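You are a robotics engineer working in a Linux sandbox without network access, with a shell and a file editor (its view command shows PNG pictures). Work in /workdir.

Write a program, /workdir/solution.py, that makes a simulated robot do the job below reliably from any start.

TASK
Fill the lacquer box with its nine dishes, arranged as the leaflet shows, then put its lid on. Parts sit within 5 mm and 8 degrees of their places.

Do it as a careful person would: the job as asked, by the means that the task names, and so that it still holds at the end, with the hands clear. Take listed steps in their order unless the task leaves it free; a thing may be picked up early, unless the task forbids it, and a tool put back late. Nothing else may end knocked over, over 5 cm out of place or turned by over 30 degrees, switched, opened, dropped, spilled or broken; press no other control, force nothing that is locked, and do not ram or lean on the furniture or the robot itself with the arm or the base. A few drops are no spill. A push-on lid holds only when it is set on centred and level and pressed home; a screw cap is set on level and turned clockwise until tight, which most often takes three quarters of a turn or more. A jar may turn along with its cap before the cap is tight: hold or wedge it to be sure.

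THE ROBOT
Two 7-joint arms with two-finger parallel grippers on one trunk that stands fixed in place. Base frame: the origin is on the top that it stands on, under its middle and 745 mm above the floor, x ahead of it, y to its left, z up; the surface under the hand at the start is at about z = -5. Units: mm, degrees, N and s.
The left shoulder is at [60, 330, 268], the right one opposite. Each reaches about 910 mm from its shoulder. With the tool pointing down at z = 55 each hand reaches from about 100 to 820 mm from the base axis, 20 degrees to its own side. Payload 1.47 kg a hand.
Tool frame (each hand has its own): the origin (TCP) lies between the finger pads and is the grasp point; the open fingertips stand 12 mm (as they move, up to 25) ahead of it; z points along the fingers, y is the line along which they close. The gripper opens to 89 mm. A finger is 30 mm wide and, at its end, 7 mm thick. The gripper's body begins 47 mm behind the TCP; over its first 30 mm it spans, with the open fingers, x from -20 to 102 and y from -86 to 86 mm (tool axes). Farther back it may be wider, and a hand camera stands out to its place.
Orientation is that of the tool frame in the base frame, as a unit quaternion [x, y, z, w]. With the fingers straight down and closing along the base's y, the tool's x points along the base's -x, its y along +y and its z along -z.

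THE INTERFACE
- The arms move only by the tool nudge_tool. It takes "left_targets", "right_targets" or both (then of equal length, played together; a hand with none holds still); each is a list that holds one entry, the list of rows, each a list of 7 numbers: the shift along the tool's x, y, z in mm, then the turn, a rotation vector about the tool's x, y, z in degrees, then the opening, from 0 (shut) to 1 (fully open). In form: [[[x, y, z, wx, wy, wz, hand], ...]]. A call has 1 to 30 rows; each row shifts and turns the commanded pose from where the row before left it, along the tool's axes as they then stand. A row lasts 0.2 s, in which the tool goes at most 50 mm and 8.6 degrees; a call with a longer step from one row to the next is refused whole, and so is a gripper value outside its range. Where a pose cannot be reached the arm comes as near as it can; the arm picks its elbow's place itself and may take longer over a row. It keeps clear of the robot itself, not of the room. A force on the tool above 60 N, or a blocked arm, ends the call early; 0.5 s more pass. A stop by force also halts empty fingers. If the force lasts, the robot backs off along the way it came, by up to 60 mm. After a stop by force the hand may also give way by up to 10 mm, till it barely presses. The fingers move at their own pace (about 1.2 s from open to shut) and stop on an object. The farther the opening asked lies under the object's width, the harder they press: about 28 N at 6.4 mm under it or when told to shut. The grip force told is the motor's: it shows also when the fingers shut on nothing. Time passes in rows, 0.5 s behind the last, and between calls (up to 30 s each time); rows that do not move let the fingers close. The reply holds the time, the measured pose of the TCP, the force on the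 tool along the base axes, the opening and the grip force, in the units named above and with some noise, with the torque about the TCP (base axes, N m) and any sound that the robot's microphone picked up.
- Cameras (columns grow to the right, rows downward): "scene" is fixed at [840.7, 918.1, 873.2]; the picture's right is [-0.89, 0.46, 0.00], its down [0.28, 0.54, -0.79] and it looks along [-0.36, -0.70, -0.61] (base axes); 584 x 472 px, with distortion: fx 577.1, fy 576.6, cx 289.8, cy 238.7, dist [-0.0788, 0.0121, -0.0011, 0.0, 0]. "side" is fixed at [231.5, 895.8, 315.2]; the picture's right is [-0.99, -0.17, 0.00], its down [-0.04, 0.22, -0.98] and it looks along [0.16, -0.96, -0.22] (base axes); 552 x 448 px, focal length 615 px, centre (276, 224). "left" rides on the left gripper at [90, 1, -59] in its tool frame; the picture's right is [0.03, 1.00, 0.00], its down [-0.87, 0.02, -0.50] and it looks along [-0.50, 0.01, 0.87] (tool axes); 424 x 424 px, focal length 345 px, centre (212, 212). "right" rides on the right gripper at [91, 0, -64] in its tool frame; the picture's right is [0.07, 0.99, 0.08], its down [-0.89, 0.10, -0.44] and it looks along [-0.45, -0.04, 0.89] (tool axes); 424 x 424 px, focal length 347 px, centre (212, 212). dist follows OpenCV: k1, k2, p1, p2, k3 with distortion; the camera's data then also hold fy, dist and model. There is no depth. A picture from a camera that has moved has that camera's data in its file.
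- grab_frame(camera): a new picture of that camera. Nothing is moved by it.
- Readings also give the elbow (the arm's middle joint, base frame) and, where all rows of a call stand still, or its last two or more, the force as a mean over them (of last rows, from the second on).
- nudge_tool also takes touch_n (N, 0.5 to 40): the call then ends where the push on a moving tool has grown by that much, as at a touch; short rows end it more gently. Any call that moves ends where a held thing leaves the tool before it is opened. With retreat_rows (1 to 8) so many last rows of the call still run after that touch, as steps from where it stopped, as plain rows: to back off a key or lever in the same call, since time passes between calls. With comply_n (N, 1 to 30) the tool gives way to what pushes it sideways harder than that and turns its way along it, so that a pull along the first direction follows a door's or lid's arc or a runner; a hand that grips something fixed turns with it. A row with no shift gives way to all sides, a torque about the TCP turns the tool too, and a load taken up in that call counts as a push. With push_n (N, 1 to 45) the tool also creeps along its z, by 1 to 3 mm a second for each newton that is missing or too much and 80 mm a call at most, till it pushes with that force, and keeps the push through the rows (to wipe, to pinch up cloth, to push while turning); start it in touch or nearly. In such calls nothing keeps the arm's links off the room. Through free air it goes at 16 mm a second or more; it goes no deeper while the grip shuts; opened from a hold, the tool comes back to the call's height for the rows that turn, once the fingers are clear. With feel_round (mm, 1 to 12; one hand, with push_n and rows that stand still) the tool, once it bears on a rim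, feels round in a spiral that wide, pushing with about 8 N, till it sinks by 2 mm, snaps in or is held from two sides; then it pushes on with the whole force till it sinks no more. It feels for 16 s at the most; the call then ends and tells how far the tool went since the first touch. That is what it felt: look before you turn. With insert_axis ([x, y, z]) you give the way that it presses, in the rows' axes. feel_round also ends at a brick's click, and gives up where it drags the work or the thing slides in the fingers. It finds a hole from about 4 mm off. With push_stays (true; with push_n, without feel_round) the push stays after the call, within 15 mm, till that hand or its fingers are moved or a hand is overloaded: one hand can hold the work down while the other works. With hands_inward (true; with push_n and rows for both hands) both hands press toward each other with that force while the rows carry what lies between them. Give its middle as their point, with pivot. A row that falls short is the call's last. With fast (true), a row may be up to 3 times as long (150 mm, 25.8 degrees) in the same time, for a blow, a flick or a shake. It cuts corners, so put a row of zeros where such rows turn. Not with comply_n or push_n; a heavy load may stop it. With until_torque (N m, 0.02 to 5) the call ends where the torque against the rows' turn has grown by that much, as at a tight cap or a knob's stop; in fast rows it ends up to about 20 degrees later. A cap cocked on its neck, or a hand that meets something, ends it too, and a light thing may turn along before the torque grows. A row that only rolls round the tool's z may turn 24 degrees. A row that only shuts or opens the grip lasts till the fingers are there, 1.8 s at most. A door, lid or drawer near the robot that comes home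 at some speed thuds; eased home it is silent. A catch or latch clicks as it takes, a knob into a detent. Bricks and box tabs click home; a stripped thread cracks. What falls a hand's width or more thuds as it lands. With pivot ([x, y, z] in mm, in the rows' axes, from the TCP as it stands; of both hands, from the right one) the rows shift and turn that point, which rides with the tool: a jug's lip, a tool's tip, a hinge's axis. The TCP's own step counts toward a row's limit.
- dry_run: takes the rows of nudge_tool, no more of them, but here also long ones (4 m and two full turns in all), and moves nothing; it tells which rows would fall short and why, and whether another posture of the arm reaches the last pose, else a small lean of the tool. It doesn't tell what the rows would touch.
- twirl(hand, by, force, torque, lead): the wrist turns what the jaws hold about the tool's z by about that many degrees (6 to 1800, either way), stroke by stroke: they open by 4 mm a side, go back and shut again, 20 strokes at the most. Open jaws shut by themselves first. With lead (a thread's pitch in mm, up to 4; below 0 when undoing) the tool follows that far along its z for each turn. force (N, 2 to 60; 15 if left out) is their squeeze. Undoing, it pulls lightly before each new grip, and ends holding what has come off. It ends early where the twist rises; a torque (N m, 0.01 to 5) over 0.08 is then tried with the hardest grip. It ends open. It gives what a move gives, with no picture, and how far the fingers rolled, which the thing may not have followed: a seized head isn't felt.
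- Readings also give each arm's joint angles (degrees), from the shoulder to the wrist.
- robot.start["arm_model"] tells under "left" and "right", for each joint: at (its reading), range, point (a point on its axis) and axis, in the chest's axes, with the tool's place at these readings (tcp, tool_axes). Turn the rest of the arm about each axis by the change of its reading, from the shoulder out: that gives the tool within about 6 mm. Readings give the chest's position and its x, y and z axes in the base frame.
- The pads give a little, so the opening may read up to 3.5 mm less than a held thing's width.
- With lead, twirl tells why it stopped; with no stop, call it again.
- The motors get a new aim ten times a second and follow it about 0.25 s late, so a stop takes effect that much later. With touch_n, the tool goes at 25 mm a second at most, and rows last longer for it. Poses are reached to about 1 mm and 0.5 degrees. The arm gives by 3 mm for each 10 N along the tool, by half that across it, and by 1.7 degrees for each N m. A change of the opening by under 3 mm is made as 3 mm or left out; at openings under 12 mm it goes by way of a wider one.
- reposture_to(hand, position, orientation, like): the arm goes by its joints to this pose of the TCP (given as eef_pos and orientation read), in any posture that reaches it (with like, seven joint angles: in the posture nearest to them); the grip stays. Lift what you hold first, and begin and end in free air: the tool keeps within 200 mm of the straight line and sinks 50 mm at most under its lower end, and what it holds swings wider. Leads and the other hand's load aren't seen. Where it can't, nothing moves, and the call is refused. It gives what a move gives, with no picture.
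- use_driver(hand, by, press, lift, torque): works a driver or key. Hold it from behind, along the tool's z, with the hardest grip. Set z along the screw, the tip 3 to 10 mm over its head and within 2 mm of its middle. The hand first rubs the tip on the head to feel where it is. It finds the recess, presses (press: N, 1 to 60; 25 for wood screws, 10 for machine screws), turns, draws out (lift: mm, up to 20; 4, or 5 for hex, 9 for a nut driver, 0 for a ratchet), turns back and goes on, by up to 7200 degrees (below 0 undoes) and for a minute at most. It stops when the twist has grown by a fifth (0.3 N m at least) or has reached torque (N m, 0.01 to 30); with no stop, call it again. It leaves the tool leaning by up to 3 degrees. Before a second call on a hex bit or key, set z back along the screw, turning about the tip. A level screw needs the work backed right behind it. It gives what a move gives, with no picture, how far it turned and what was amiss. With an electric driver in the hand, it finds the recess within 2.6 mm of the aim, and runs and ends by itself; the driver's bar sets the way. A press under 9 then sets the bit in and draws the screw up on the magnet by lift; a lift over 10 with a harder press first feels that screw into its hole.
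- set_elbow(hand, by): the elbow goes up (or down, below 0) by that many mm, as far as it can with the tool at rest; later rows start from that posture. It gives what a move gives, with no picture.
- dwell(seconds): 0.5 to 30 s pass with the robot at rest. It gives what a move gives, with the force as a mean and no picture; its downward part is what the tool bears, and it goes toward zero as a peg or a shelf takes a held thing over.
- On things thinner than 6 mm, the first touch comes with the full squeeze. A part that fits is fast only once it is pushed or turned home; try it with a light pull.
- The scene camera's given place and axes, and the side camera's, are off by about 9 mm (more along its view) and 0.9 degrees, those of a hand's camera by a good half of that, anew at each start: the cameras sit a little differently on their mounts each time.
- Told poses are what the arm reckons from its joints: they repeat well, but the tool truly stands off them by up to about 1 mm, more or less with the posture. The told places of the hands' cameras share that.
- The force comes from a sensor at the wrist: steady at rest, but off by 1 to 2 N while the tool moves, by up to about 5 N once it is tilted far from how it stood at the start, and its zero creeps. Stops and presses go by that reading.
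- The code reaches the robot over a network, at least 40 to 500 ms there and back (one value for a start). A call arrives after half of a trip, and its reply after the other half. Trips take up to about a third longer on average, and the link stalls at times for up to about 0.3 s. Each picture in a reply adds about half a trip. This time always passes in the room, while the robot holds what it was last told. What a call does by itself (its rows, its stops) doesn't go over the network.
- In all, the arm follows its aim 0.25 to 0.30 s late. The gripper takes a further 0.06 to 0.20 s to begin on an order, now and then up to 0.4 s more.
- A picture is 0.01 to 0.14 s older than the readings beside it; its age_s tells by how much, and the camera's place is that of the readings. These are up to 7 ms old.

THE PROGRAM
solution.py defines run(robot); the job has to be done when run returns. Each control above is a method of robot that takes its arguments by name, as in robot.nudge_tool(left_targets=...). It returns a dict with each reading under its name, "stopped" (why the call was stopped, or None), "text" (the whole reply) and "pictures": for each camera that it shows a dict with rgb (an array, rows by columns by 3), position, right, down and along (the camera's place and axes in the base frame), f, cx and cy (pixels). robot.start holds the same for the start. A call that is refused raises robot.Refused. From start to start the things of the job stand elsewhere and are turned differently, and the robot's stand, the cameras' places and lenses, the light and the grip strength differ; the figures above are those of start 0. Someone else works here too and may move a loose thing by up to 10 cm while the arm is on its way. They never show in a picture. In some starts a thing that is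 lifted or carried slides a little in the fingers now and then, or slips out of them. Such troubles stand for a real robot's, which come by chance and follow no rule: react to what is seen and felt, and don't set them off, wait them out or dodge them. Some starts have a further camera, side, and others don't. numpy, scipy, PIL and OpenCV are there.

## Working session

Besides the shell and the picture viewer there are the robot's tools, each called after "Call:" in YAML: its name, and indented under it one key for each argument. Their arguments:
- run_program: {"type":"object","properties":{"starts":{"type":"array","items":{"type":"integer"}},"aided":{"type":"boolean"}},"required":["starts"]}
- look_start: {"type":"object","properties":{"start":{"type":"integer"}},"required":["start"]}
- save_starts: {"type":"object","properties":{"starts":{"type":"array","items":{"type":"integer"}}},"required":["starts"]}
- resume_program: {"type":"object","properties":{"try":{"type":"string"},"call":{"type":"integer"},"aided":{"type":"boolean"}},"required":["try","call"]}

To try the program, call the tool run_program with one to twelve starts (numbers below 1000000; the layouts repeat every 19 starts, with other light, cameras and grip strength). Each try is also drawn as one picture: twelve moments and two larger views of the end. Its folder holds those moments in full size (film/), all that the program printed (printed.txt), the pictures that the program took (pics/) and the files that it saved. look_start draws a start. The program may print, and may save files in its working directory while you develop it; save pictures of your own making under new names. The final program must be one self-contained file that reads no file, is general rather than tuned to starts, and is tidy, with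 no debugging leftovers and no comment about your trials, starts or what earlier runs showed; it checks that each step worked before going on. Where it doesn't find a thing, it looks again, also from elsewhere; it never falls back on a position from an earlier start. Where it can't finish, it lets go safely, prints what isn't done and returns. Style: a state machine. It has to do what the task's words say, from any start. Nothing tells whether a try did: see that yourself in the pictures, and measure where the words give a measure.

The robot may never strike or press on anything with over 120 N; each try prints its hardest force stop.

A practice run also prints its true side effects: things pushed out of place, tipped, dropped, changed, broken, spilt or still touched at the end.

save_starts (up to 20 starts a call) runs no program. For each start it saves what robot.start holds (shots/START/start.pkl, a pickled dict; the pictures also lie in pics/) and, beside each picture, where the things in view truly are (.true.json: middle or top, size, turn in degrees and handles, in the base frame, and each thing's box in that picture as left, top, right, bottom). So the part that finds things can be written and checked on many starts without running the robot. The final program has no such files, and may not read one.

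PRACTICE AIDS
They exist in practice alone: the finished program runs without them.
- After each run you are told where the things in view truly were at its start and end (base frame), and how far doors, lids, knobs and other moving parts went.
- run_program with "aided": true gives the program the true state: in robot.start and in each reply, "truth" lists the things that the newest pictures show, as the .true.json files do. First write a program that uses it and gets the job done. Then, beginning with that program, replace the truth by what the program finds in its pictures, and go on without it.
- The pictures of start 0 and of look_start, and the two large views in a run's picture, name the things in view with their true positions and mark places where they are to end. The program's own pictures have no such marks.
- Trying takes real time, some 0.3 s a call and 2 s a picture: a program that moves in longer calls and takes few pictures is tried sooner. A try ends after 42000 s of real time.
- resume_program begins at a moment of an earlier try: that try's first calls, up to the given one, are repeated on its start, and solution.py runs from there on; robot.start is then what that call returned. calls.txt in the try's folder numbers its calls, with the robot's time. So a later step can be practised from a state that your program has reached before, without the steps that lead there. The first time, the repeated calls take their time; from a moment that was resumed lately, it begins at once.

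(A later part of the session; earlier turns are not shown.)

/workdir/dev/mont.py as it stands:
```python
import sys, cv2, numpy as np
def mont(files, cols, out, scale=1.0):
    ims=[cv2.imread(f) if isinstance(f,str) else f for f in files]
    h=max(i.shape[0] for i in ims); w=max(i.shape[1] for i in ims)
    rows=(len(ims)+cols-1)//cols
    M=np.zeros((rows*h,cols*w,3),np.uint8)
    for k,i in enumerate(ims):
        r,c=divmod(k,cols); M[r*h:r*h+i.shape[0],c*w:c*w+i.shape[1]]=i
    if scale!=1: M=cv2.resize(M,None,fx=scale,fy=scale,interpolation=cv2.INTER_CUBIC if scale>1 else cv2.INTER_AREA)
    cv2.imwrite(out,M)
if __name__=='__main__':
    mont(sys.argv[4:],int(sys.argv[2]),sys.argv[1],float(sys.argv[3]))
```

View /workdir/view/a.png

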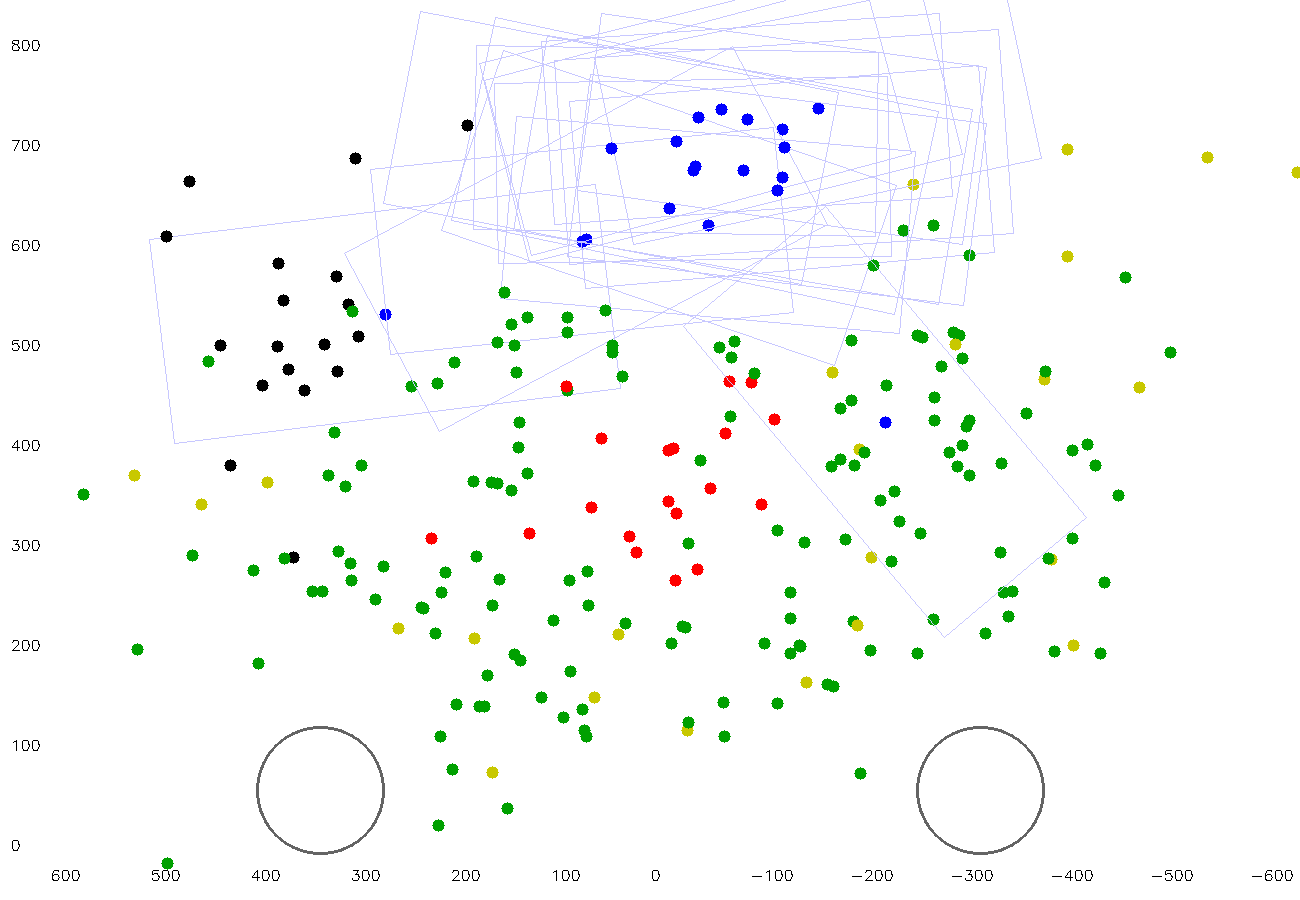

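```bash
cd /workdir; cat > dev/common.py <<'E'
import numpy as np, pickle, cv2
from scipy.spatial.transform import Rotation as Rot
def pose(r,h): return np.array(r[h+'_eef_pos'],float), Rot.from_quat(r[h+'_orientation']).as_matrix()
def down(yaw=0,pitch=0):
    return Rot.from_euler('z',yaw,degrees=True).as_matrix()@Rot.from_euler('y',-pitch,degrees=True).as_matrix()@np.diag([-1.,1,-1])
class Rig:
    def __init__(s,robot): s.robot=robot; s.r=robot.start; s.open={'left':1,'right':1}; s.shots=[]
    def move(s,h,p,R=None,op=None,step=40,hold=0,**kw):
        p0,R0=pose(s.r,h); R=R0 if R is None else R; p=np.array(p,float)
        if op is not None: s.open[h]=op
        w=Rot.from_matrix(R0.T@R).as_rotvec()
        n=int(max(1,np.ceil(np.linalg.norm(p-p0)/step),np.ceil(np.degrees(np.linalg.norm(w))/8)))
        rows=[]
        for i in range(n):
            Ri=R0@Rot.from_rotvec(w*i/n).as_matrix()
            rows.append([*map(float,Ri.T@(p-p0)/n),*map(float,np.degrees(w)/n),s.open[h]])
        rows+= [[0,0,0,0,0,0,s.open[h]]]*hold
        for i in range(0,len(rows),30):
            s.r=s.robot.nudge_tool(**{h+'_targets':[rows[i:i+30]]},**kw)
        p1,R1=pose(s.r,h)
        print('move',h,p.round(1),'err',(p1-p).round(1),np.degrees(Rot.from_matrix(R1@R.T).as_rotvec()).round(2),s.r['stopped'],'t',s.r['time'],'F',s.r[h+'_contact_force'],'gap',s.r[h+'_finger_gap'],s.r[h+'_grasp_force'],list(s.r['pictures']))
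        return s.r
    def shot(s,c,tag=''):
        r=s.robot.grab_frame(camera=c); d=dict(r['pictures'][c]); d['tag']=tag; d['cam']=c; d['reply']={k:v for k,v in r.items() if k!='pictures'}; s.shots.append(d); return d
    def save(s): pickle.dump(s.shots,open('shots.pkl','wb'))
    def look(s,h,target,dist,R,tag=''):
        cam=np.array([90,0,-61.]); al=np.array([-.47,0,.88])
        s.move(h,np.array(target)-R@(cam+al*dist),R,hold=1); return s.shot(h,tag)
E
cat dev/common.py > solution.py; cat >> solution.py <<'E'
def run(robot):
    g=Rig(robot)
    a=np.radians(-8); f=np.array([np.cos(a),np.sin(a),0]); l=np.array([-f[1],f[0],0]); up=np.array([0,0,1.])
    c=np.array([721,-132,118.])-f*20
    u=f*np.sin(np.radians(30))+up*np.cos(np.radians(30))
    R=down(-8,25)
    g.look('right',c,420,R,'leaf')
    print(g.r['text']); print(g.shots[-1]['reply'])
    for j in (0.045,-0.075):
        for i in ((0.145,0.05,-0.05,-0.145) if j>0 else (-0.145,-0.05,0.05,0.145)):
            g.look('right',c+l*i*1000+u*j*1000,175,R,'leafclose')
    g.move('right',[400,-100,200],down(0))
    g.look('right',[337,-26,0],260,down(0,-28),'base')
    g.look('right',[337,-26,0],230,down(0,10),'base')
    g.look('right',[424,-316,25],150,down(0,-28),'dish')
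    g.look('right',[424,-316,25],150,down(0,0),'dish')
    g.look('right',[478,-182,40],150,down(0,0),'cup')
    g.look('left',[546,302,40],260,down(0,-28),'lid')
    g.look('left',[546,302,40],260,down(0,35),'lid')
    g.save()
E
```

```text
(no output)
```

Call:
run_program:
  starts: [0]
  aided: true

```text
start 0: the program ran to its end; ended at 47 s after 33 calls; force stops 0; side effects: none; picture: runs/002_start0/film.png
truly, at the start (base frame, mm): lacquer box base middle [337.0, -26.0, 5.0], turned 89.0 degrees; jujube dish middle [424.0, -316.0, 11.0], turned -143.0 degrees; rice puff dish middle [287.0, 300.0, 11.0], turned 54.0 degrees; ginkgo nut dish middle [268.0, -454.0, 11.0], turned 146.0 degrees; dried apricot dish middle [533.0, 83.0, 11.0], turned -8.0 degrees; black sesame sweet dish middle [385.0, -445.0, 11.0], turned 151.0 degrees; pine pollen sweet dish middle [377.0, 123.0, 11.0], turned 71.0 degrees; berry sweet dish middle [144.0, 171.0, 11.0], turned -34.0 degrees; walnut dish middle [197.0, -267.0, 11.0], turned -73.0 degrees; pine nut cup middle [478.0, -182.0, 18.0], turned -113.0 degrees; lacquer box lid middle [546.0, 302.0, 34.0], turned -16.0 degrees; lacquer box leaflet middle [721.0, -132.0, 118.0], turned -98.0 degrees
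truly, at the end (base frame, mm): lacquer box base middle [337.0, -26.0, 5.0], turned 89.0 degrees; jujube dish middle [424.0, -316.0, 11.0], turned -143.0 degrees; rice puff dish middle [287.0, 300.0, 11.0], turned 54.0 degrees; ginkgo nut dish middle [268.0, -454.0, 11.0], turned 146.0 degrees; dried apricot dish middle [533.0, 83.0, 11.0], turned -8.0 degrees; black sesame sweet dish middle [385.0, -445.0, 11.0], turned 151.0 degrees; pine pollen sweet dish middle [377.0, 123.0, 11.0], turned 71.0 degrees; berry sweet dish middle [144.0, 171.0, 11.0], turned -34.0 degrees; walnut dish middle [197.0, -267.0, 11.0], turned -73.0 degrees; pine nut cup middle [478.0, -182.0, 18.0], turned -113.0 degrees; lacquer box lid middle [546.0, 302.0, 34.0], turned -16.0 degrees; lacquer box leaflet middle [721.0, -132.0, 118.0], turned -98.0 degrees; shed crock middle [620.0, -607.0, 77.0], turned -99.0 degrees
, {'name': 'walnut dish', 'centre': [197.0, -267.0, 11.0], 'size': [56.0, 70.0, 31.0], 'yaw': -73.0, 'tilt': 0, 'foot_top_z': [-5.0, 26.0]}, {'name': 'pine nut cup', 'centre': [478.0, -182.0, 18.0], 'size': [56.0, 56.0, 45.0], 'yaw': -113.0, 'tilt': 0, 'foot_top_z': [-5.0, 41.0]}, {'name': 'lacquer box lid', 'centre': [546.0, 302.0, 34.0], 'size': [196.0, 196.0, 78.0], 'yaw': -16.0, 'tilt': 0, 'foot_top_z': [-5.0, 73.0]}, {'name': 'lacquer box leaflet', 'centre': [721.0, -132.0, 118.0], 'size': [389.0, 178.0, 246.0], 'yaw': -98.0, 'tilt': 0, 'foot_top_z': [-5.0, 241.0]}]}
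move right [711.7  15.7 244.5] err [ 0.1 -0.2  0.5] [-0.01  0.11  0.12] None t 5.1 F [-0.3, 0.2, 0.5] gap 88.8 0.0 []
move right [698.5 -78.3 244.5] err [-0.2 -0.7 -0.3] [-0.2  -0.11 -0.14] None t 7.4 F [0.0, -0.2, 0.0] gap 88.8 0.0 []
move right [ 684.6 -177.4  244.5] err [-0.3  0.3 -0.1] [ 0.21 -0.27  0.06] None t 9.7 F [-0.1, -0.2, 0.2] gap 88.8 0.1 []
move right [ 671.3 -271.4  244.5] err [-0.   0.4  0.2] [0.01 0.35 0.13] None t 12.0 F [-0.3, 0.1, 0.2] gap 88.8 0.2 []
move right [ 611.9 -263.1  140.6] err [ 0.2  0.6 -0.4] [ 0.2  -0.13  0.18] None t 14.4 F [-0.3, -0.1, 0.4] gap 88.8 0.0 []
move right [ 625.1 -169.   140.6] err [ 1.2 -0.3 -0.4] [-0.3   0.01 -0.17] None t 16.8 F [-0.4, -0.1, 0.3] gap 88.8 0.0 []
move right [639.1 -70.  140.6] err [-0.5  0.1 -0. ] [ 0.17 -0.02 -0.18] None t 19.0 F [-0.3, 0.0, 0.2] gap 88.8 0.0 []
move right [652.3  24.1 140.6] err [ 0.1  0.2 -0.2] [ 0.14 -0.02 -0.07] None t 21.2 F [-0.4, 0.2, 0.3] gap 88.8 0.0 []
move right [ 400. -100.  200.] err [ 0.3 -0.6  0.1] [-0.11 -0.34  0.34] None t 24.2 F [-0.1, -0.2, 0.4] gap 88.8 0.0 []
move right [387.3 -26.  163.3] err [-0.1  0.1  0.2] [ 0.11  0.24 -0.5 ] None t 26.3 F [-0.5, -0.1, -0.2] gap 88.8 0.1 []
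move right [294.6 -26.  136.1] err [ 0.4 -1.1  0.3] [-0.14  0.02  0.33] None t 28.9 F [-0.1, -0.2, 0.1] gap 88.8 0.1 []
move right [ 474.5 -316.    78.5] err [0.2 0.3 0.7] [-0.14  0.35 -0.08] None t 32.4 F [-0.3, 0.0, 0.2] gap 88.8 0.0 []
move right [ 443.5 -316.    96. ] err [-0.8 -0.1 -0.9] [-0.11 -0.46  0.11] None t 36.0 F [-0.2, 0.1, 0.1] gap 88.8 0.1 []
move right [ 497.5 -182.   111. ] err [-0.1 -0.2  0.2] [0.11 0.23 0.  ] None t 38.5 F [-0.3, -0.1, 0.3] gap 88.8 0.0 []
move left [596.3 302.  203.3] err [ 0.4 -0.5 -0.4] [-0.14  0.24 -0.08] None t 42.2 F [-0.2, -0.4, -0.5] gap 88.8 0.1 []
move left [423.4 302.  159. ] err [-1.1 -0.5  0.1] [-0.03 -0.17  0.11] None t 46.5 F [-0.1, 0.5, 0.3] gap 88.8 0.1 []
```

```bash
cd /workdir; ls runs runs/002_start0 runs/002_start0/pics; head -c 2500 runs/002_start0/printed.txt; head -5 runs/002_start0/calls.txt | cut -c1-300; f=(runs/002_start0/pics/*right.png); python3 dev/mont.py view/a.png 4 1.15 ${f[2]} ${f[3]} ${f[4]} ${f[5]} ${f[9]} ${f[8]} ${f[7]} ${f[6]}; python3 -c "
import pickle,cv2,sys
sys.path.insert(0,'dev')
from mont import mont
S=pickle.load(open('runs/002_start0/shots.pkl','rb'))
I=[s['rgb'][::-1,::-1,::-1].copy() for s in S]
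mont([I[k] for k in (1,2,3,4,8,7,6,5)],4,'view/a.png',1.15)
mont([I[k] for k in (0,9,10,11,12,13,14,15)],4,'view/b.png',1.15)
"
```

```text
runs:
002_start0

runs/002_start0:
calls.txt
film
film.png
pics
printed.txt
shots.pkl
solution.py

runs/002_start0/pics:
000_left.json
000_left.png
000_right.json
000_right.png
000_scene.json
000_scene.png
000_side.json
000_side.png
002_right.json
002_right.png
005_right.json
005_right.png
007_right.json
007_right.png
009_right.json
009_right.png
012_right.json
012_right.png
014_right.json
014_right.png
016_right.json
016_right.png
019_right.json
019_right.png
021_right.json
021_right.png
025_right.json
025_right.png
027_right.json
027_right.png
030_right.json
030_right.png
032_right.json
032_right.png
035_right.json
035_right.png
037_left.json
037_left.png
040_left.json
040_left.png
move right [475.7 -97.5 352.3] err [0.2 0.2 0. ] [0.02 0.1  0.01] None t 1.7 F [-0.4, 0.0, 0.3] gap 88.8 0.0 []
time: 1.7
left_eef_pos: [381.0, 263.1, 298.7]
left_orientation: [0.0, 1.0, 0.0, 0.0]
left_contact_force: [0.0, 0.0, 0.1]
left_wrist_torque: [-0.01, 0.0, 0.0]
left_finger_gap: 88.8
left_grasp_force: 0.0
left_joint angles: [45.2, -33.7, -25.8, 132.4, -14.2, 78.9, -153.9]
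left_elbow: [-9.9, 433.0, 538.1]
right_eef_pos: [475.9, -97.3, 352.3]
right_orientation: [0.068, 0.974, -0.015, 0.215]
right_contact_force: [-0.4, 0.0, 0.3]
right_wrist_torque: [-0.01, -0.04, -0.01]
right_finger_gap: 88.8
right_grasp_force: 0.0
right_joint angles: [25.7, -15.2, 9.4, 119.2, -16.9, 58.3, -130.2]
right_elbow: [32.0, -334.1, 564.1]
right joints allow a turn about the tool's z of: [360.0, -50.0]
chest position: [0.1, 0.0, 268.0]
chest axes: [[1.0, 0.0, 0.0], [0.0, 1.0, 0.0], [0.0, 0.0, 1.0]]
{'stopped': None, 'text': 'taken', 'taken': '', 'truth': [{'name': 'lacquer box base', 'centre': [337.0, -26.0, 5.0], 'size': [201.0, 201.0, 20.0], 'yaw': 89.0, 'tilt': 0, 'foot_top_z': [-5.0, 16.0]}, {'name': 'jujube dish', 'centre': [424.0, -316.0, 11.0], 'size': [56.0, 70.0, 31.0], 'yaw': -143.0, 'tilt': 0, 'foot_top_z': [-5.0, 26.0]}, {'name': 'rice puff dish', 'centre': [287.0, 300.0, 11.0], 'size': [56.0, 70.0, 31.0], 'yaw': 54.0, 'tilt': 0, 'foot_top_z': [-5.0, 26.0]}, {'name': 'ginkgo nut dish', 'centre': [268.0, -454.0, 11.0], 'size': [56.0, 70.0, 31.0], 'yaw': 146.0, 'tilt': 0, 'foot_top_z': [-5.0, 26.0]}, {'name': 'dried apricot dish', 'centre': [533.0, 83.0, 11.0], 'size': [56.0, 70.0, 31.0], 'yaw': -8.0, 'tilt': 0, 'foot_top_z': [-5.0, 26.0]}, {'name': 'black sesame sweet dish', 'centre': [385.0, -445.0, 11.0], 'size': [56.0, 70.0, 31.0], 'yaw': 151.0, 'tilt': 0, 'foot_top_z': [-5.0, 26.0]}, {'name': 'pine pollen sweet dish', 'centre': [377.0, 123.0, 11.0], 'size': [56.0, 70.0, 31.0], 'yaw': 71.0, 'tilt': 0, 'foot_top_z': [-5.0, 26.0]}, {'name': 'berry sweet dish', 'centre': [144.0, 171.0, 11.0], 'size': [56.0, 70.0, 31.0], 'yaw': -34.0, 'tilt': 0, 'foot_top_z': [-5.0, 26.0]}, {'name': 'walnut dish', 'centre': [197.0, -267.0, 11.0], 'size': [56.0, 70.0, 31.0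], 'yaw': -73.0, 'tilt': 0, 'foot_top_z': [-5.0, 26.0]}, {'name': 'pine nut cup', 'centre': [478.0, -182.0, 18.0], 'size': [56.0, 56.0, 45.0], 'yaw': -113.0, 'tilt': 0, 'foot_top_z': [-5.0, 41.0]}, {'name': 'lacquer box lid', 'centre': [546.0, 302.0, 34.0], 'size': [196.0, 196.0, 78.0], 'yaw': -16.0, 'tilt': 0, 'foot1 1.7 s nudge_tool
2 2.1 s grab_frame
3 5.1 s nudge_tool
4 5.5 s grab_frame
5 7.4 s nudge_tool
```

View /workdir/view/a.png

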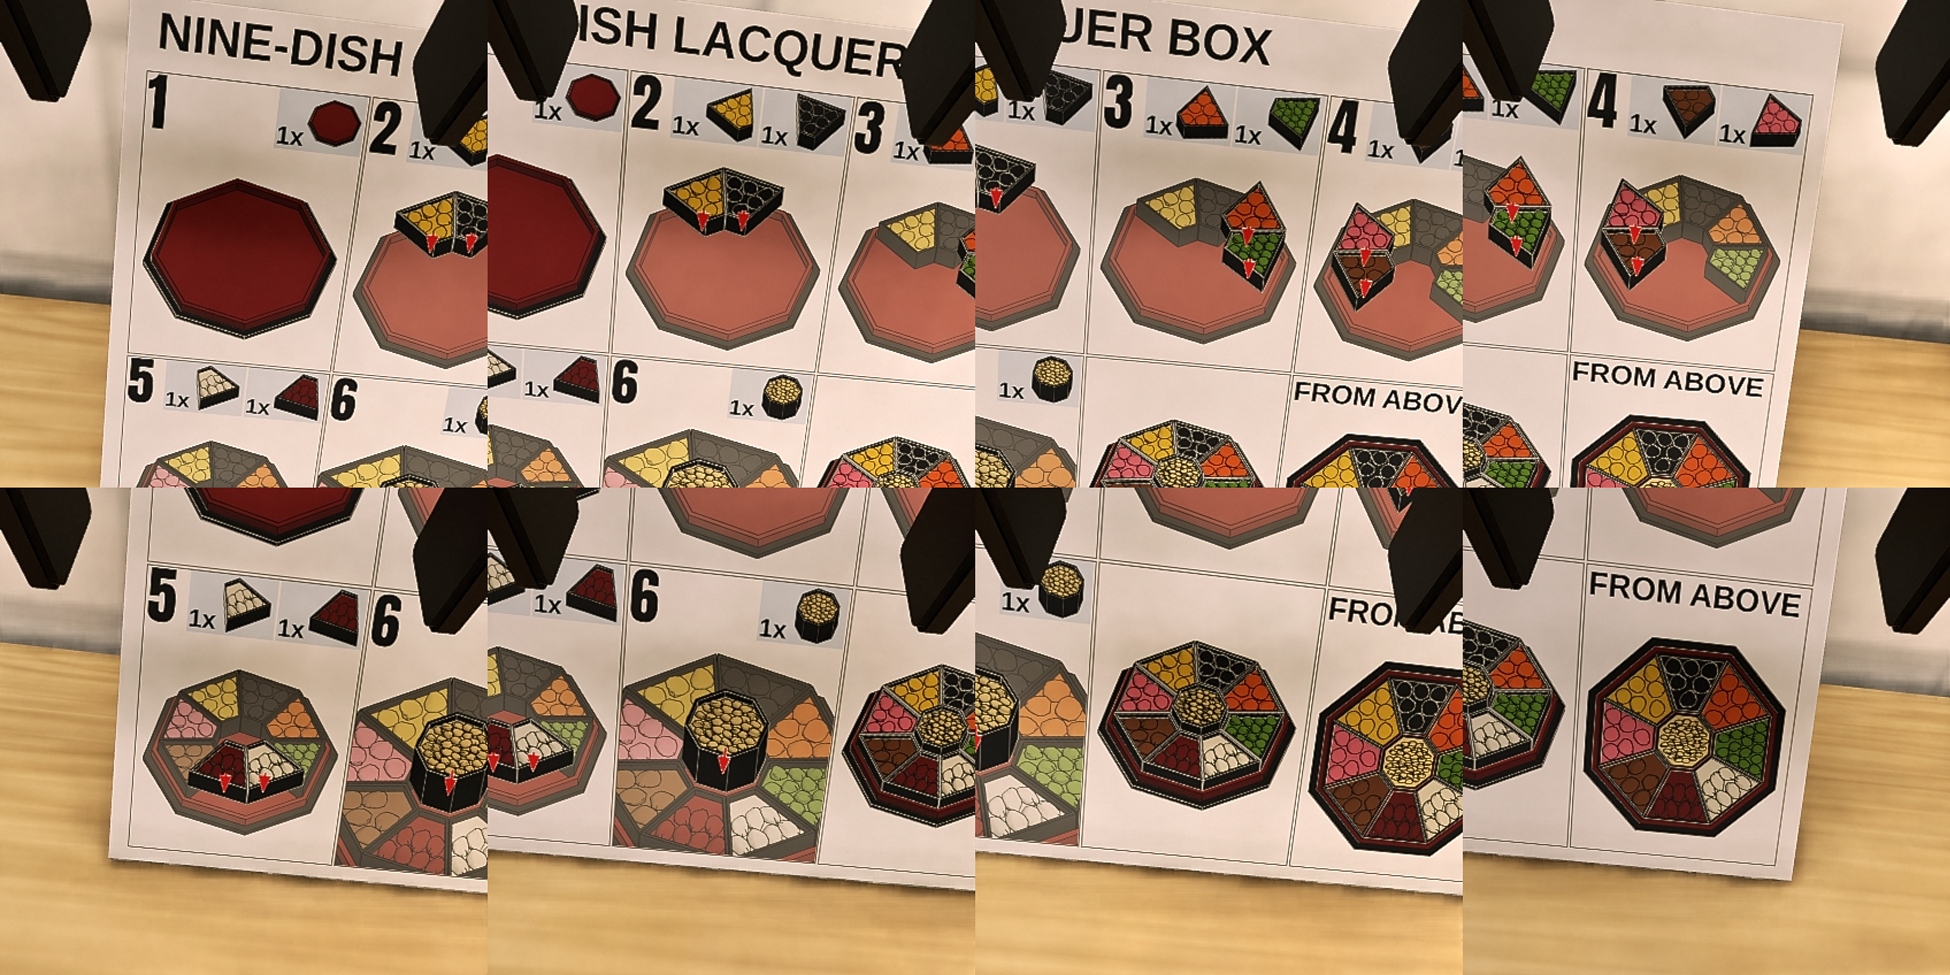

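View /workdir/view/b.png

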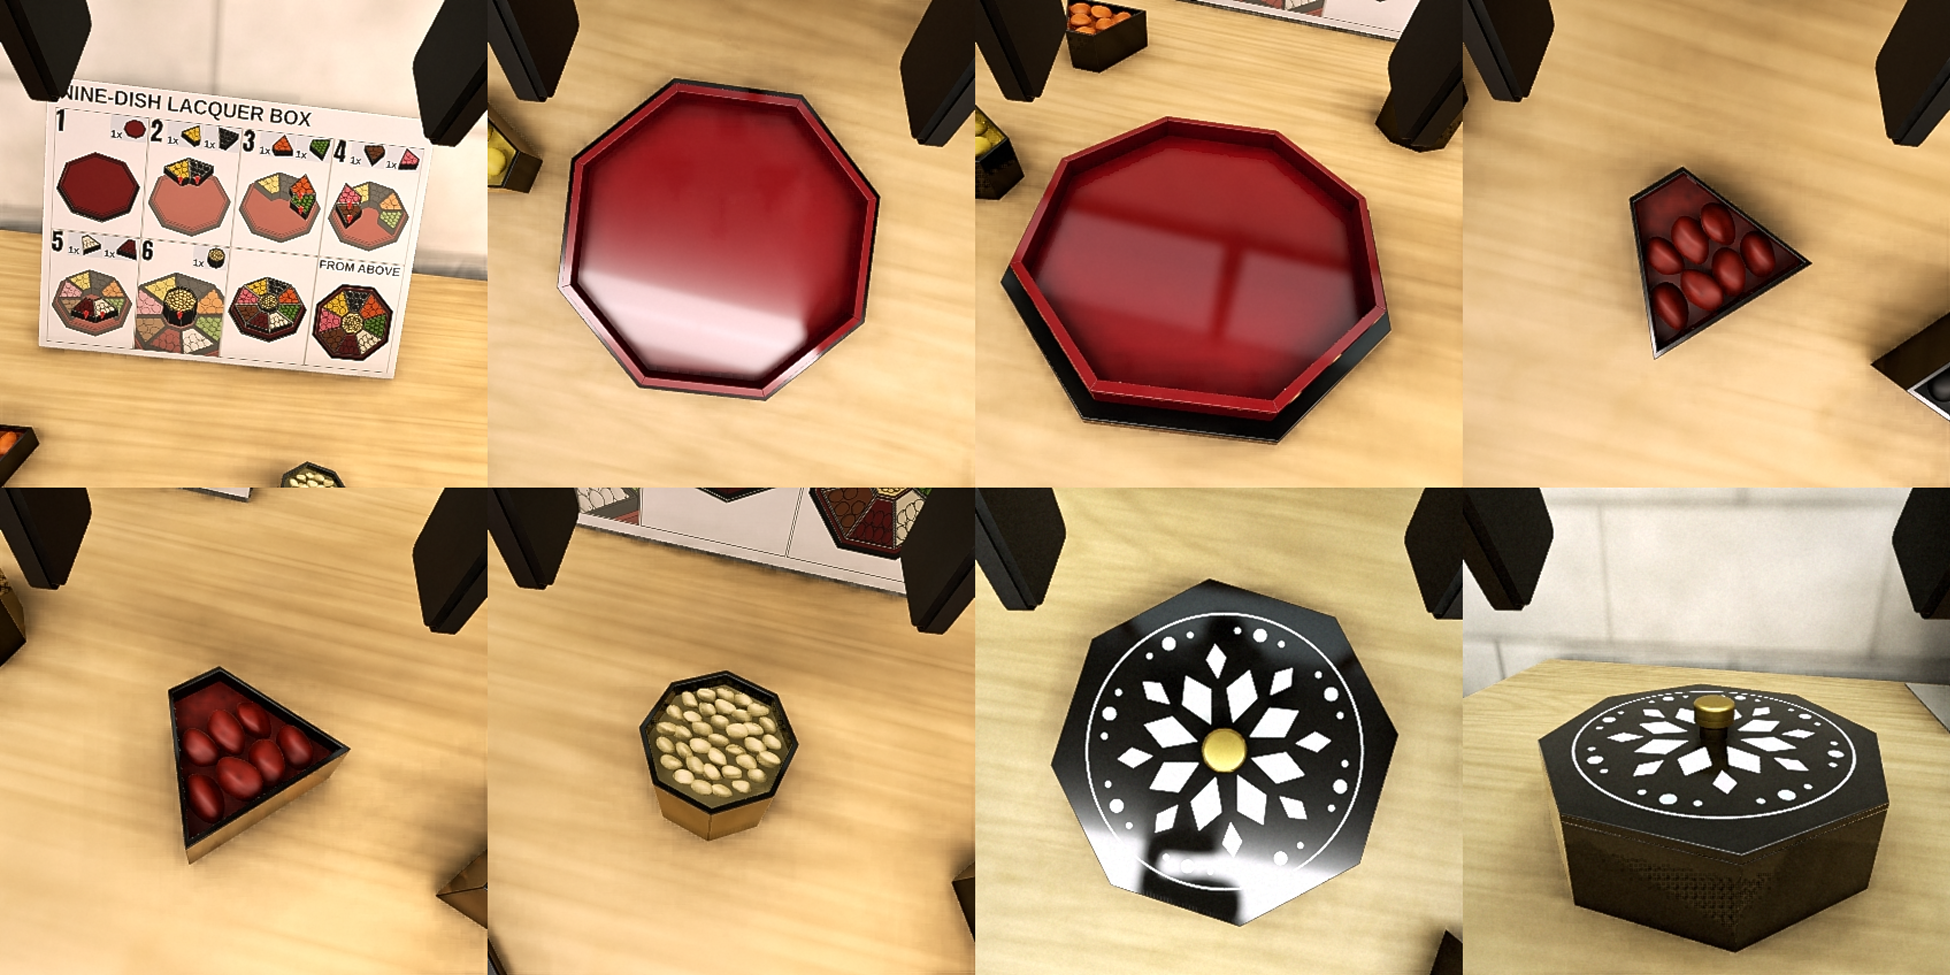

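```bash
cd /workdir; cat > dev/common.py <<'E'
import numpy as np, pickle, cv2
from scipy.spatial.transform import Rotation as Rot
SH={'left':np.array([60,330.]),'right':np.array([60,-330.])}
def wrap(a,p=360): return (a+p/2)%p-p/2
def pose(r,h): return np.array(r[h+'_eef_pos'],float), Rot.from_quat(r[h+'_orientation']).as_matrix()
def down(head=180,pitch=0):
    # head: direction of the tool's x (camera side); pitch>0 leans the fingers toward the camera side
    return Rot.from_euler('z',head,degrees=True).as_matrix()@Rot.from_euler('y',-pitch,degrees=True).as_matrix()@np.diag([1.,-1,-1])
def heading(R): return np.degrees(np.arctan2(R[0,1],-R[1,1]))
def az(h,p): d=np.array(p[:2])-SH[h]; return np.degrees(np.arctan2(d[1],d[0]))
class Rig:
    def __init__(s,robot): s.robot=robot; s.r=robot.start; s.open={'left':1,'right':1}; s.shots=[]
    def rep(s,h,tag=''):
        print(tag,h,s.r[h+'_eef_pos'],s.r[h+'_orientation'],s.r['stopped'],'t',s.r['time'],'F',s.r[h+'_contact_force'],s.r[h+'_wrist_torque'],'gap',s.r[h+'_finger_gap'],s.r[h+'_grasp_force'])
    def raw(s,h,rows,tag='',**kw):
        s.r=s.robot.nudge_tool(**{h+'_targets':[rows]},**kw); s.rep(h,tag)
    def move(s,h,p,R=None,op=None,step=40,hold=0,**kw):
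        p0,R0=pose(s.r,h); R=R0 if R is None else R; p=np.array(p,float)
        if op is not None: s.open[h]=op
        dh=(az(h,p)+wrap(heading(R)-az(h,p)))-(az(h,p0)+wrap(heading(R0)-az(h,p0)))
        Z=lambda a: Rot.from_euler('z',a,degrees=True).as_matrix()
        w=Rot.from_matrix(R0.T@Z(-dh)@R).as_rotvec()
        n=int(max(1,np.ceil(np.linalg.norm(p-p0)/step),np.ceil(np.hypot(dh,np.degrees(np.linalg.norm(w)))/8)))
        Rs=[Z(dh*i/n)@R0@Rot.from_rotvec(w*i/n).as_matrix() for i in range(n+1)]
        rows=[[*map(float,Rs[i].T@(p-p0)/n),*map(float,Rot.from_matrix(Rs[i].T@Rs[i+1]).as_rotvec(degrees=True)),s.open[h]] for i in range(n)]
        rows+= [[0,0,0,0,0,0,s.open[h]]]*hold
        for i in range(0,len(rows),30):
            s.r=s.robot.nudge_tool(**{h+'_targets':[rows[i:i+30]]},**kw)
            if s.r['stopped']: break
        p1,R1=pose(s.r,h)
        print('move',h,p.round(1),'err',(p1-p).round(1),np.degrees(Rot.from_matrix(R1@R.T).as_rotvec()).round(2),s.r['stopped'],'t',s.r['time'],'F',s.r[h+'_contact_force'],'gap',s.r[h+'_finger_gap'],s.r[h+'_grasp_force'],[int(v) for v in s.r[h+'_joint angles']])
        return s.r
    def shot(s,c,tag=''):
        r=s.robot.grab_frame(camera=c); d=dict(r['pictures'][c]); d['tag']=tag; d['cam']=c; d['truth']=r.get('truth'); d['reading']={k:v for k,v in s.r.items() if k not in('pictures','truth')}; s.shots.append(d); return d
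    def save(s): pickle.dump(s.shots,open('shots.pkl','wb'))
    def look(s,h,target,dist,R,tag=''):
        cam=np.array([90,0,-61.]); al=np.array([-.47,0,.88])
        s.move(h,np.array(target)-R@(cam+al*dist),R,hold=1); return s.shot(h,tag)
E
cat dev/common.py > solution.py; cat >> solution.py <<'E'
def run(robot):
    g=Rig(robot)
    h='right'
    g.move(h,[330,-220,100],down(90))
    for i in range(3): g.raw(h,[[0,0,0,0,0,0,1]],'zero')
    for i in range(5): g.raw(h,[[0.2,0,0,0,0,0,1]],'+.2')
    for i in range(5): g.raw(h,[[-0.2,0,0,0,0,0,1]],'-.2')
    for i in range(4): g.raw(h,[[0,0.3,0,0,0,0.2,1]],'+.3y')
    for i in range(4): g.raw(h,[[0,-0.3,0,0,0,-.2,1]],'-.3y')
    for op in (1,.8,.63,.45,.25,0):
        g.move(h,[330,-220,30],down(90),op=op,hold=4)
        g.move(h,[330,-220,0],down(90),step=1,touch_n=2)
        g.rep(h,'touch')
        if op==1: print(g.r['text'])
        g.raw(h,[[0,0,0,0,0,0,op]]*3,'after')
    g.move(h,[330,-220,120],down(90),op=.63)
    g.move(h,[380,-60,200],down(0))
    g.move('left',[380,260,250],down(-90))
    g.move('left',[380,260,250],down(0))
    g.move('left',[380,260,250],down(90))
    g.look('left',[380,-60,210],260,down(90,-58),'finger')
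    g.look('left',[380,-60,195],190,down(90,-58),'finger')
    g.look('left',[380,-60,260],380,down(90,-58),'finger')
    g.move(h,[380,-60,200],down(-90))
    g.shot('left','finger')
    g.look('left',[380,-60,205],190,down(90,-58),'finger')
    g.move(h,[380,-60,200],down(-90),op=0,hold=6)
    g.shot('left','finger')
    g.move(h,[380,-60,200],down(-90),op=1,hold=8)
    g.shot('left','finger')
    g.look('left',[0,0,120],450,down(45,-45),'pole')
    r=robot.dry_run(right_targets=[[[0,0,100,0,0,0,1],[0,300,0,0,0,0,1],[0,0,0,0,0,170,1],[0,0,0,0,0,170,1],[900,0,0,0,0,0,1]]]); print({k:v for k,v in r.items() if k!='truth'})
    r=robot.dry_run(right_targets=[[[0,0,100,0,0,0,1]]]); print({k:v for k,v in r.items() if k!='truth'})
    g.save()
E
```

```text
(no output)
```

Call:
run_program:
  starts: [0]

```text
start 0: the program ran to its end; ended at 110 s after 63 calls; force stops 0; side effects: none; picture: runs/003_start0/film.png
truly, at the start (base frame, mm): lacquer box base middle [337.0, -26.0, 5.0], turned 89.0 degrees; jujube dish middle [424.0, -316.0, 11.0], turned -143.0 degrees; rice puff dish middle [287.0, 300.0, 11.0], turned 54.0 degrees; ginkgo nut dish middle [268.0, -454.0, 11.0], turned 146.0 degrees; dried apricot dish middle [533.0, 83.0, 11.0], turned -8.0 degrees; black sesame sweet dish middle [385.0, -445.0, 11.0], turned 151.0 degrees; pine pollen sweet dish middle [377.0, 123.0, 11.0], turned 71.0 degrees; berry sweet dish middle [144.0, 171.0, 11.0], turned -34.0 degrees; walnut dish middle [197.0, -267.0, 11.0], turned -73.0 degrees; pine nut cup middle [478.0, -182.0, 18.0], turned -113.0 degrees; lacquer box lid middle [546.0, 302.0, 34.0], turned -16.0 degrees; lacquer box leaflet middle [721.0, -132.0, 118.0], turned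 -98.0 degrees
truly, at the end (base frame, mm): lacquer box base middle [337.0, -26.0, 5.0], turned 89.0 degrees; jujube dish middle [424.0, -316.0, 11.0], turned -143.0 degrees; rice puff dish middle [287.0, 300.0, 11.0], turned 54.0 degrees; ginkgo nut dish middle [268.0, -454.0, 11.0], turned 146.0 degrees; dried apricot dish middle [533.0, 83.0, 11.0], turned -8.0 degrees; black sesame sweet dish middle [385.0, -445.0, 11.0], turned 151.0 degrees; pine pollen sweet dish middle [377.0, 123.0, 11.0], turned 71.0 degrees; berry sweet dish middle [144.0, 171.0, 11.0], turned -34.0 degrees; walnut dish middle [197.0, -267.0, 11.0], turned -73.0 degrees; pine nut cup middle [478.0, -182.0, 18.0], turned -113.0 degrees; lacquer box lid middle [546.0, 302.0, 34.0], turned -16.0 degrees; lacquer box leaflet middle [721.0, -132.0, 118.0], turned -98.0 degrees
1, -220.1, 19.8] [0.709, 0.705, -0.001, -0.001] None t 70.3 F [-0.5, -0.1, 0.2] [0.02, -0.07, 0.0] gap 0.0 23.5
move right [ 330. -220.  120.] err [-1.2 -0.4 -0.7] [ 0.41 -0.41  0.16] None t 71.8 F [0.0, 0.1, 0.1] gap 55.7 0.0 [14, -26, 7, 161, 5, 44, -72]
move right [380. -60. 200.] err [ 0.3 -0.1 -0.2] [-0.23  0.23  0.11] None t 75.1 F [-0.7, -0.4, 0.5] gap 55.7 0.0 [4, -9, 34, 129, 6, 58, 35]
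move left [380. 260. 250.] err [ 0.  -0.6 -0.5] [ 0.16  0.   -0.  ] None t 78.4 F [-0.1, -0.1, 0.0] gap 88.8 0.0 [25, -29, -10, 140, -5, 68, -72]
move left [380. 260. 250.] err [ 0.2  0.1 -0.2] [-0.34  0.23  0.  ] None t 81.7 F [-0.1, 0.1, -0.2] gap 88.8 0.0 [7, -28, 4, 140, 2, 68, 10]
move left [380. 260. 250.] err [-0.2  0.2 -0.3] [ 0.41 -0.24  0.16] None t 85.0 F [-0.2, 0.1, 0.0] gap 88.8 0.0 [-11, -31, 20, 140, 10, 69, 92]
move left [380.   99.4 271.6] err [-0.  -0.6  0.3] [-0.24 -0.12 -0.21] None t 87.7 F [-0.9, 0.1, -0.2] gap 88.8 0.0 [5, -24, 3, 147, 67, 67, 63]
move left [380.   29.7 251.9] err [-0.3 -0.1  0.1] [-0.02  0.18 -0.01] None t 89.7 F [-0.9, 0.0, 0.0] gap 88.8 0.0 [11, -18, 11, 146, 77, 57, 62]
move left [380.  218.8 329.7] err [-0.5  0.3  0.4] [0.05 0.19 0.17] None t 92.6 F [-0.9, -0.1, -0.1] gap 88.8 0.1 [-3, -26, -11, 139, 50, 86, 64]
move right [380. -60. 200.] err [0.2 0.2 0.7] [-0.16  0.16 -0.  ] None t 96.4 F [-0.4, 0.3, 0.4] gap 55.7 0.1 [-2, -10, 41, 129, 7, 58, 123]
move left [380.   29.7 261.9] err [ 0.1 -0.9 -0.1] [-0.02  0.18 -0.01] None t 99.2 F [-0.9, -0.1, 0.1] gap 88.8 0.1 [11, -19, 11, 145, 76, 57, 64]
move right [380. -60. 200.] err [-0.1 -0.3  0.3] [ 0.24  0.08 -0.16] None t 102.0 F [-0.5, 0.4, 0.3] gap 0.0 21.8 [-2, -10, 41, 130, 8, 58, 123]
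move right [380. -60. 200.] err [-0.1 -0.3 -0.1] [ 0.   -0.16 -0.16] None t 105.3 F [-0.3, 0.1, 0.4] gap 88.8 0.1 [-2, -10, 41, 130, 8, 57, 123]
move left [228.2 228.3 271. ] err [ 1.2  0.6 -1.7] [ 0.11 -0.32 -0.19] None t 108.3 F [-0.9, -0.5, -0.4] gap 88.8 0.1 [3, -33, -7, 145, 25, 102, 40]
{'stopped': None, 'text': 'right hand would fall short: row 3, 4, 5 (row 3: joint 2, 7 at its end (1 is at the shoulder); short by 1.0 mm and 110.0 degrees; another posture of the arm reaches the last pose)', 'right hand would fall short': 'row 3, 4, 5 (row 3: joint 2, 7 at its end (1 is at the shoulder); short by 1.0 mm and 110.0 degrees; another posture of the arm reaches the last pose)', 'pictures': {}}
{'stopped': None, 'text': 'every row is in reach', 'every row is in reach': '', 'pictures': {}}
```

```bash
cd /workdir; head -68 runs/003_start0/printed.txt | cut -c1-230 | grep -v '^left_\|^chest'; python3 -c "
import pickle,cv2,sys
sys.path.insert(0,'dev')
from mont import mont
S=pickle.load(open('runs/003_start0/shots.pkl','rb'))
I=[s['rgb'][::-1,::-1,::-1].copy() for s in S]
mont(I,4,'view/a.png',1.15)
"
```

```text
move right [ 330. -220.  100.] err [-0.1 -0.1 -0.2] [-0.24 -0.08  0.  ] None t 3.1 F [0.0, -0.1, 0.0] gap 88.8 0.0 [14, -23, 8, 162, 5, 40, -71]
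zero right [329.9, -220.0, 99.8] [0.707, 0.707, -0.001, 0.002] None t 4.4 F [0.0, 0.1, 0.4] [-0.02, 0.0, 0.0] gap 88.8 0.0
zero right [329.9, -220.0, 99.8] [0.707, 0.707, -0.001, 0.002] None t 5.5 F [0.2, 0.0, 0.3] [-0.01, 0.03, 0.0] gap 88.8 0.1
zero right [329.9, -220.0, 99.8] [0.707, 0.707, -0.001, 0.002] None t 6.5 F [0.1, -0.2, 0.3] [0.02, 0.01, 0.0] gap 88.8 0.0
+.2 right [329.9, -220.0, 99.8] [0.707, 0.707, -0.001, 0.002] None t 7.6 F [0.1, -0.2, 0.2] [0.02, 0.02, 0.0] gap 88.8 0.1
+.2 right [330.2, -219.3, 99.8] [0.707, 0.707, 0.0, 0.001] None t 8.7 F [0.0, 0.1, 0.0] [-0.01, 0.0, 0.0] gap 88.8 0.0
+.2 right [330.1, -219.4, 99.7] [0.707, 0.707, -0.001, 0.002] None t 9.8 F [-0.1, 0.2, 0.1] [-0.03, -0.01, 0.0] gap 88.8 0.1
+.2 right [330.1, -219.4, 99.7] [0.707, 0.707, -0.001, 0.002] None t 10.9 F [-0.1, 0.1, 0.2] [-0.02, -0.01, 0.0] gap 88.8 0.1
+.2 right [330.1, -219.4, 99.8] [0.707, 0.707, 0.0, 0.001] None t 11.9 F [-0.1, -0.2, 0.3] [0.03, -0.01, 0.0] gap 88.8 0.1
-.2 right [330.1, -219.4, 99.7] [0.707, 0.707, -0.001, 0.002] None t 13.0 F [-0.1, 0.1, 0.2] [-0.01, 0.0, 0.0] gap 88.8 0.1
-.2 right [330.1, -219.3, 99.7] [0.707, 0.707, -0.001, 0.002] None t 14.1 F [0.0, 0.0, 0.2] [0.0, 0.0, 0.0] gap 88.8 0.1
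-.2 right [330.1, -219.4, 99.7] [0.707, 0.707, -0.001, 0.002] None t 15.2 F [-0.3, 0.1, 0.2] [-0.02, -0.04, 0.0] gap 88.8 0.0
-.2 right [330.1, -219.4, 99.8] [0.707, 0.707, -0.001, 0.002] None t 16.3 F [-0.1, 0.0, 0.3] [0.0, -0.02, 0.0] gap 88.8 0.1
-.2 right [329.4, -220.1, 99.8] [0.707, 0.707, -0.001, 0.002] None t 17.3 F [0.0, 0.0, 0.0] [0.0, 0.01, 0.0] gap 88.8 0.1
+.3y right [329.5, -220.0, 99.9] [0.707, 0.707, -0.001, 0.002] None t 18.4 F [0.3, -0.1, 0.3] [0.02, 0.05, 0.0] gap 88.8 0.0
+.3y right [330.7, -220.4, 99.7] [0.71, 0.704, 0.0, 0.001] None t 19.4 F [-0.3, 0.0, 0.3] [0.0, -0.04, 0.0] gap 88.8 0.1
+.3y right [331.2, -219.6, 99.8] [0.71, 0.704, -0.001, 0.002] None t 20.5 F [-0.1, -0.2, 0.2] [0.03, -0.01, 0.0] gap 88.8 0.0
+.3y right [331.2, -219.8, 99.7] [0.713, 0.701, -0.001, 0.002] None t 21.6 F [-0.4, -0.1, 0.5] [0.02, -0.06, 0.0] gap 88.8 0.1
-.3y right [331.2, -219.7, 99.7] [0.71, 0.704, -0.001, 0.002] None t 22.7 F [-0.2, -0.1, 0.4] [0.01, -0.03, 0.0] gap 88.8 0.1
-.3y right [331.2, -219.7, 99.7] [0.71, 0.704, -0.001, 0.002] None t 23.8 F [-0.3, 0.0, 0.2] [-0.01, -0.05, 0.0] gap 88.8 0.1
-.3y right [331.2, -219.7, 99.7] [0.71, 0.704, -0.001, 0.002] None t 24.8 F [-0.3, -0.2, 0.1] [0.03, -0.04, 0.0] gap 88.8 0.0
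-.3y right [329.8, -220.1, 99.4] [0.707, 0.707, -0.001, 0.002] None t 25.9 F [-0.1, 0.1, 0.0] [-0.03, -0.02, 0.0] gap 88.8 0.0
move right [ 330. -220.   30.] err [-0.3  0.3  0.4] [ 0.16 -0.    0.  ] None t 28.0 F [-0.4, 0.2, 0.2] gap 88.8 0.1 [13, -7, 9, 165, 3, 22, -70]
move right [ 330. -220.    0.] err [0.4 0.5 7.5] [ 0.16 -0.    0.  ] stopped in row 26 (right hand): the force on the tool changed by as much as was asked; the commanded pose now lies on the row's line, as far along as the tool go
touch right [330.4, -219.5, 7.5] [0.707, 0.707, 0.001, -0.001] stopped in row 26 (right hand): the force on the tool changed by as much as was asked; the commanded pose now lies on the row's line, as far along as the tool got t 33
time: 33.9
right_eef_pos: [330.4, -219.5, 7.5]
right_orientation: [0.707, 0.707, 0.001, -0.001]
right_contact_force: [0.2, -0.1, 0.6]
right_wrist_torque: [0.02, 0.02, 0.01]
right_finger_gap: 88.8
right_grasp_force: 0.1
right_joint angles: [12.8, -1.2, 9.6, 165.1, 1.5, 16.0, -69.0]
right_elbow: [103.1, -311.1, 562.2]
right joints allow a turn about the tool's z of: [240.0, -100.0]
stopped in row 26 (right hand): the force on the tool changed by as much as was asked; the commanded pose now lies on the row's line, as far along as the tool got
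after right [330.3, -219.5, 7.5] [0.707, 0.707, 0.001, -0.001] None t 35.4 F [0.1, 0.0, 0.4] [-0.01, 0.01, 0.01] gap 88.8 0.2
move right [ 330. -220.   30.] err [-0.2 -0.2  0.6] [-0.16  0.16  0.  ] None t 37.3 F [-0.3, 0.2, 0.4] gap 70.8 0.0 [13, -7, 9, 165, 2, 22, -69]
move right [ 330. -220.    0.] err [-0.1  0.3 14. ] [-0.16  0.16 -0.08] stopped in row 18 (right hand): the force on the tool changed by as much as was asked; the commanded pose now lies on the row's line, as far along as the tool
touch right [329.9, -219.7, 14.0] [0.708, 0.707, -0.002, 0.0] stopped in row 18 (right hand): the force on the tool changed by as much as was asked; the commanded pose now lies on the row's line, as far along as the tool got t 41.
after right [330.0, -219.7, 14.0] [0.707, 0.707, -0.002, 0.0] None t 43.2 F [0.0, 0.1, 0.4] [-0.02, 0.0, 0.0] gap 70.8 0.1
move right [ 330. -220.   30.] err [-0.1  0.1  0.3] [ 0.24 -0.08  0.  ] None t 45.1 F [-0.1, -0.2, 0.4] gap 55.9 0.0 [13, -7, 9, 165, 3, 21, -70]
move right [ 330. -220.    0.] err [ 0.3  0.2 17.5] [-0.   -0.32  0.  ] stopped in row 15 (right hand): the force on the tool changed by as much as was asked; the commanded pose now lies on the row's line, as far along as the tool
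touch right [330.3, -219.8, 17.5] [0.707, 0.707, 0.002, 0.002] stopped in row 15 (right hand): the force on the tool changed by as much as was asked; the commanded pose now lies on the row's line, as far along as the tool got t 48
after right [330.3, -219.8, 17.5] [0.708, 0.706, 0.002, 0.002] None t 50.4 F [-0.1, 0.0, 0.0] [-0.01, -0.02, 0.0] gap 55.9 0.0
move right [ 330. -220.   30.] err [-0.5 -0.8  0.4] [ 0.24  0.08 -0.16] None t 52.3 F [-0.5, 0.0, 0.3] gap 40.1 0.1 [13, -7, 9, 165, 3, 22, -70]
move right [ 330. -220.    0.] err [ 0.  -0.7 19.8] [0.   0.16 0.16] stopped in row 12 (right hand): the force on the tool changed by as much as was asked; the commanded pose now lies on the row's line, as far along as the tool go
touch right [330.0, -220.7, 19.8] [0.706, 0.708, -0.001, -0.001] stopped in row 12 (right hand): the force on the tool changed by as much as was asked; the commanded pose now lies on the row's line, as far along as the tool got t 
after right [330.1, -220.7, 19.8] [0.706, 0.708, -0.001, -0.001] None t 57.1 F [-0.5, -0.1, 0.3] [0.01, -0.08, 0.0] gap 40.1 0.0
move right [ 330. -220.   30.] err [-0.1  0.4 -0.5] [0.   0.16 0.16] None t 59.0 F [-0.3, 0.0, 0.2] gap 22.1 0.0 [13, -7, 9, 165, 3, 22, -70]
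move right [ 330. -220.    0.] err [ 0.2  0.4 20.6] [-0.16 -0.16  0.16] stopped in row 11 (right hand): the force on the tool changed by as much as was asked; the commanded pose now lies on the row's line, as far along as the tool
touch right [330.2, -219.6, 20.6] [0.706, 0.708, 0.0, 0.002] stopped in row 11 (right hand): the force on the tool changed by as much as was asked; the commanded pose now lies on the row's line, as far along as the tool got t 62.1
after right [330.1, -219.7, 20.6] [0.706, 0.708, 0.0, 0.004] None t 63.6 F [-0.3, -0.2, 0.5] [0.04, -0.05, 0.0] gap 22.1 0.0
move right [ 330. -220.   30.] err [-0.4 -0.3 -0.7] [ 0.    0.16 -0.32] None t 65.5 F [-0.3, 0.1, 0.1] gap 0.0 22.4 [13, -7, 9, 165, 3, 22, -69]
move right [ 330. -220.    0.] err [ 0.2 -0.1 19.8] [ 0.    0.16 -0.32] stopped in row 12 (right hand): the force on the tool changed by as much as was asked; the commanded pose now lies on the row's line, as far along as the tool
touch right [330.2, -220.1, 19.8] [0.709, 0.705, -0.001, -0.001] stopped in row 12 (right hand): the force on the tool changed by as much as was asked; the commanded pose now lies on the row's line, as far along as the tool got t 
after right [330.1, -220.1, 19.8] [0.709, 0.705, -0.001, -0.001] None t 70.3 F [-0.5, -0.1, 0.2] [0.02, -0.07, 0.0] gap 0.0 23.5
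move right [ 330. -220.  120.] err [-1.2 -0.4 -0.7] [ 0.41 -0.41  0.16] None t 71.8 F [0.0, 0.1, 0.1] gap 55.7 0.0 [14, -26, 7, 161, 5, 44, -72]
```

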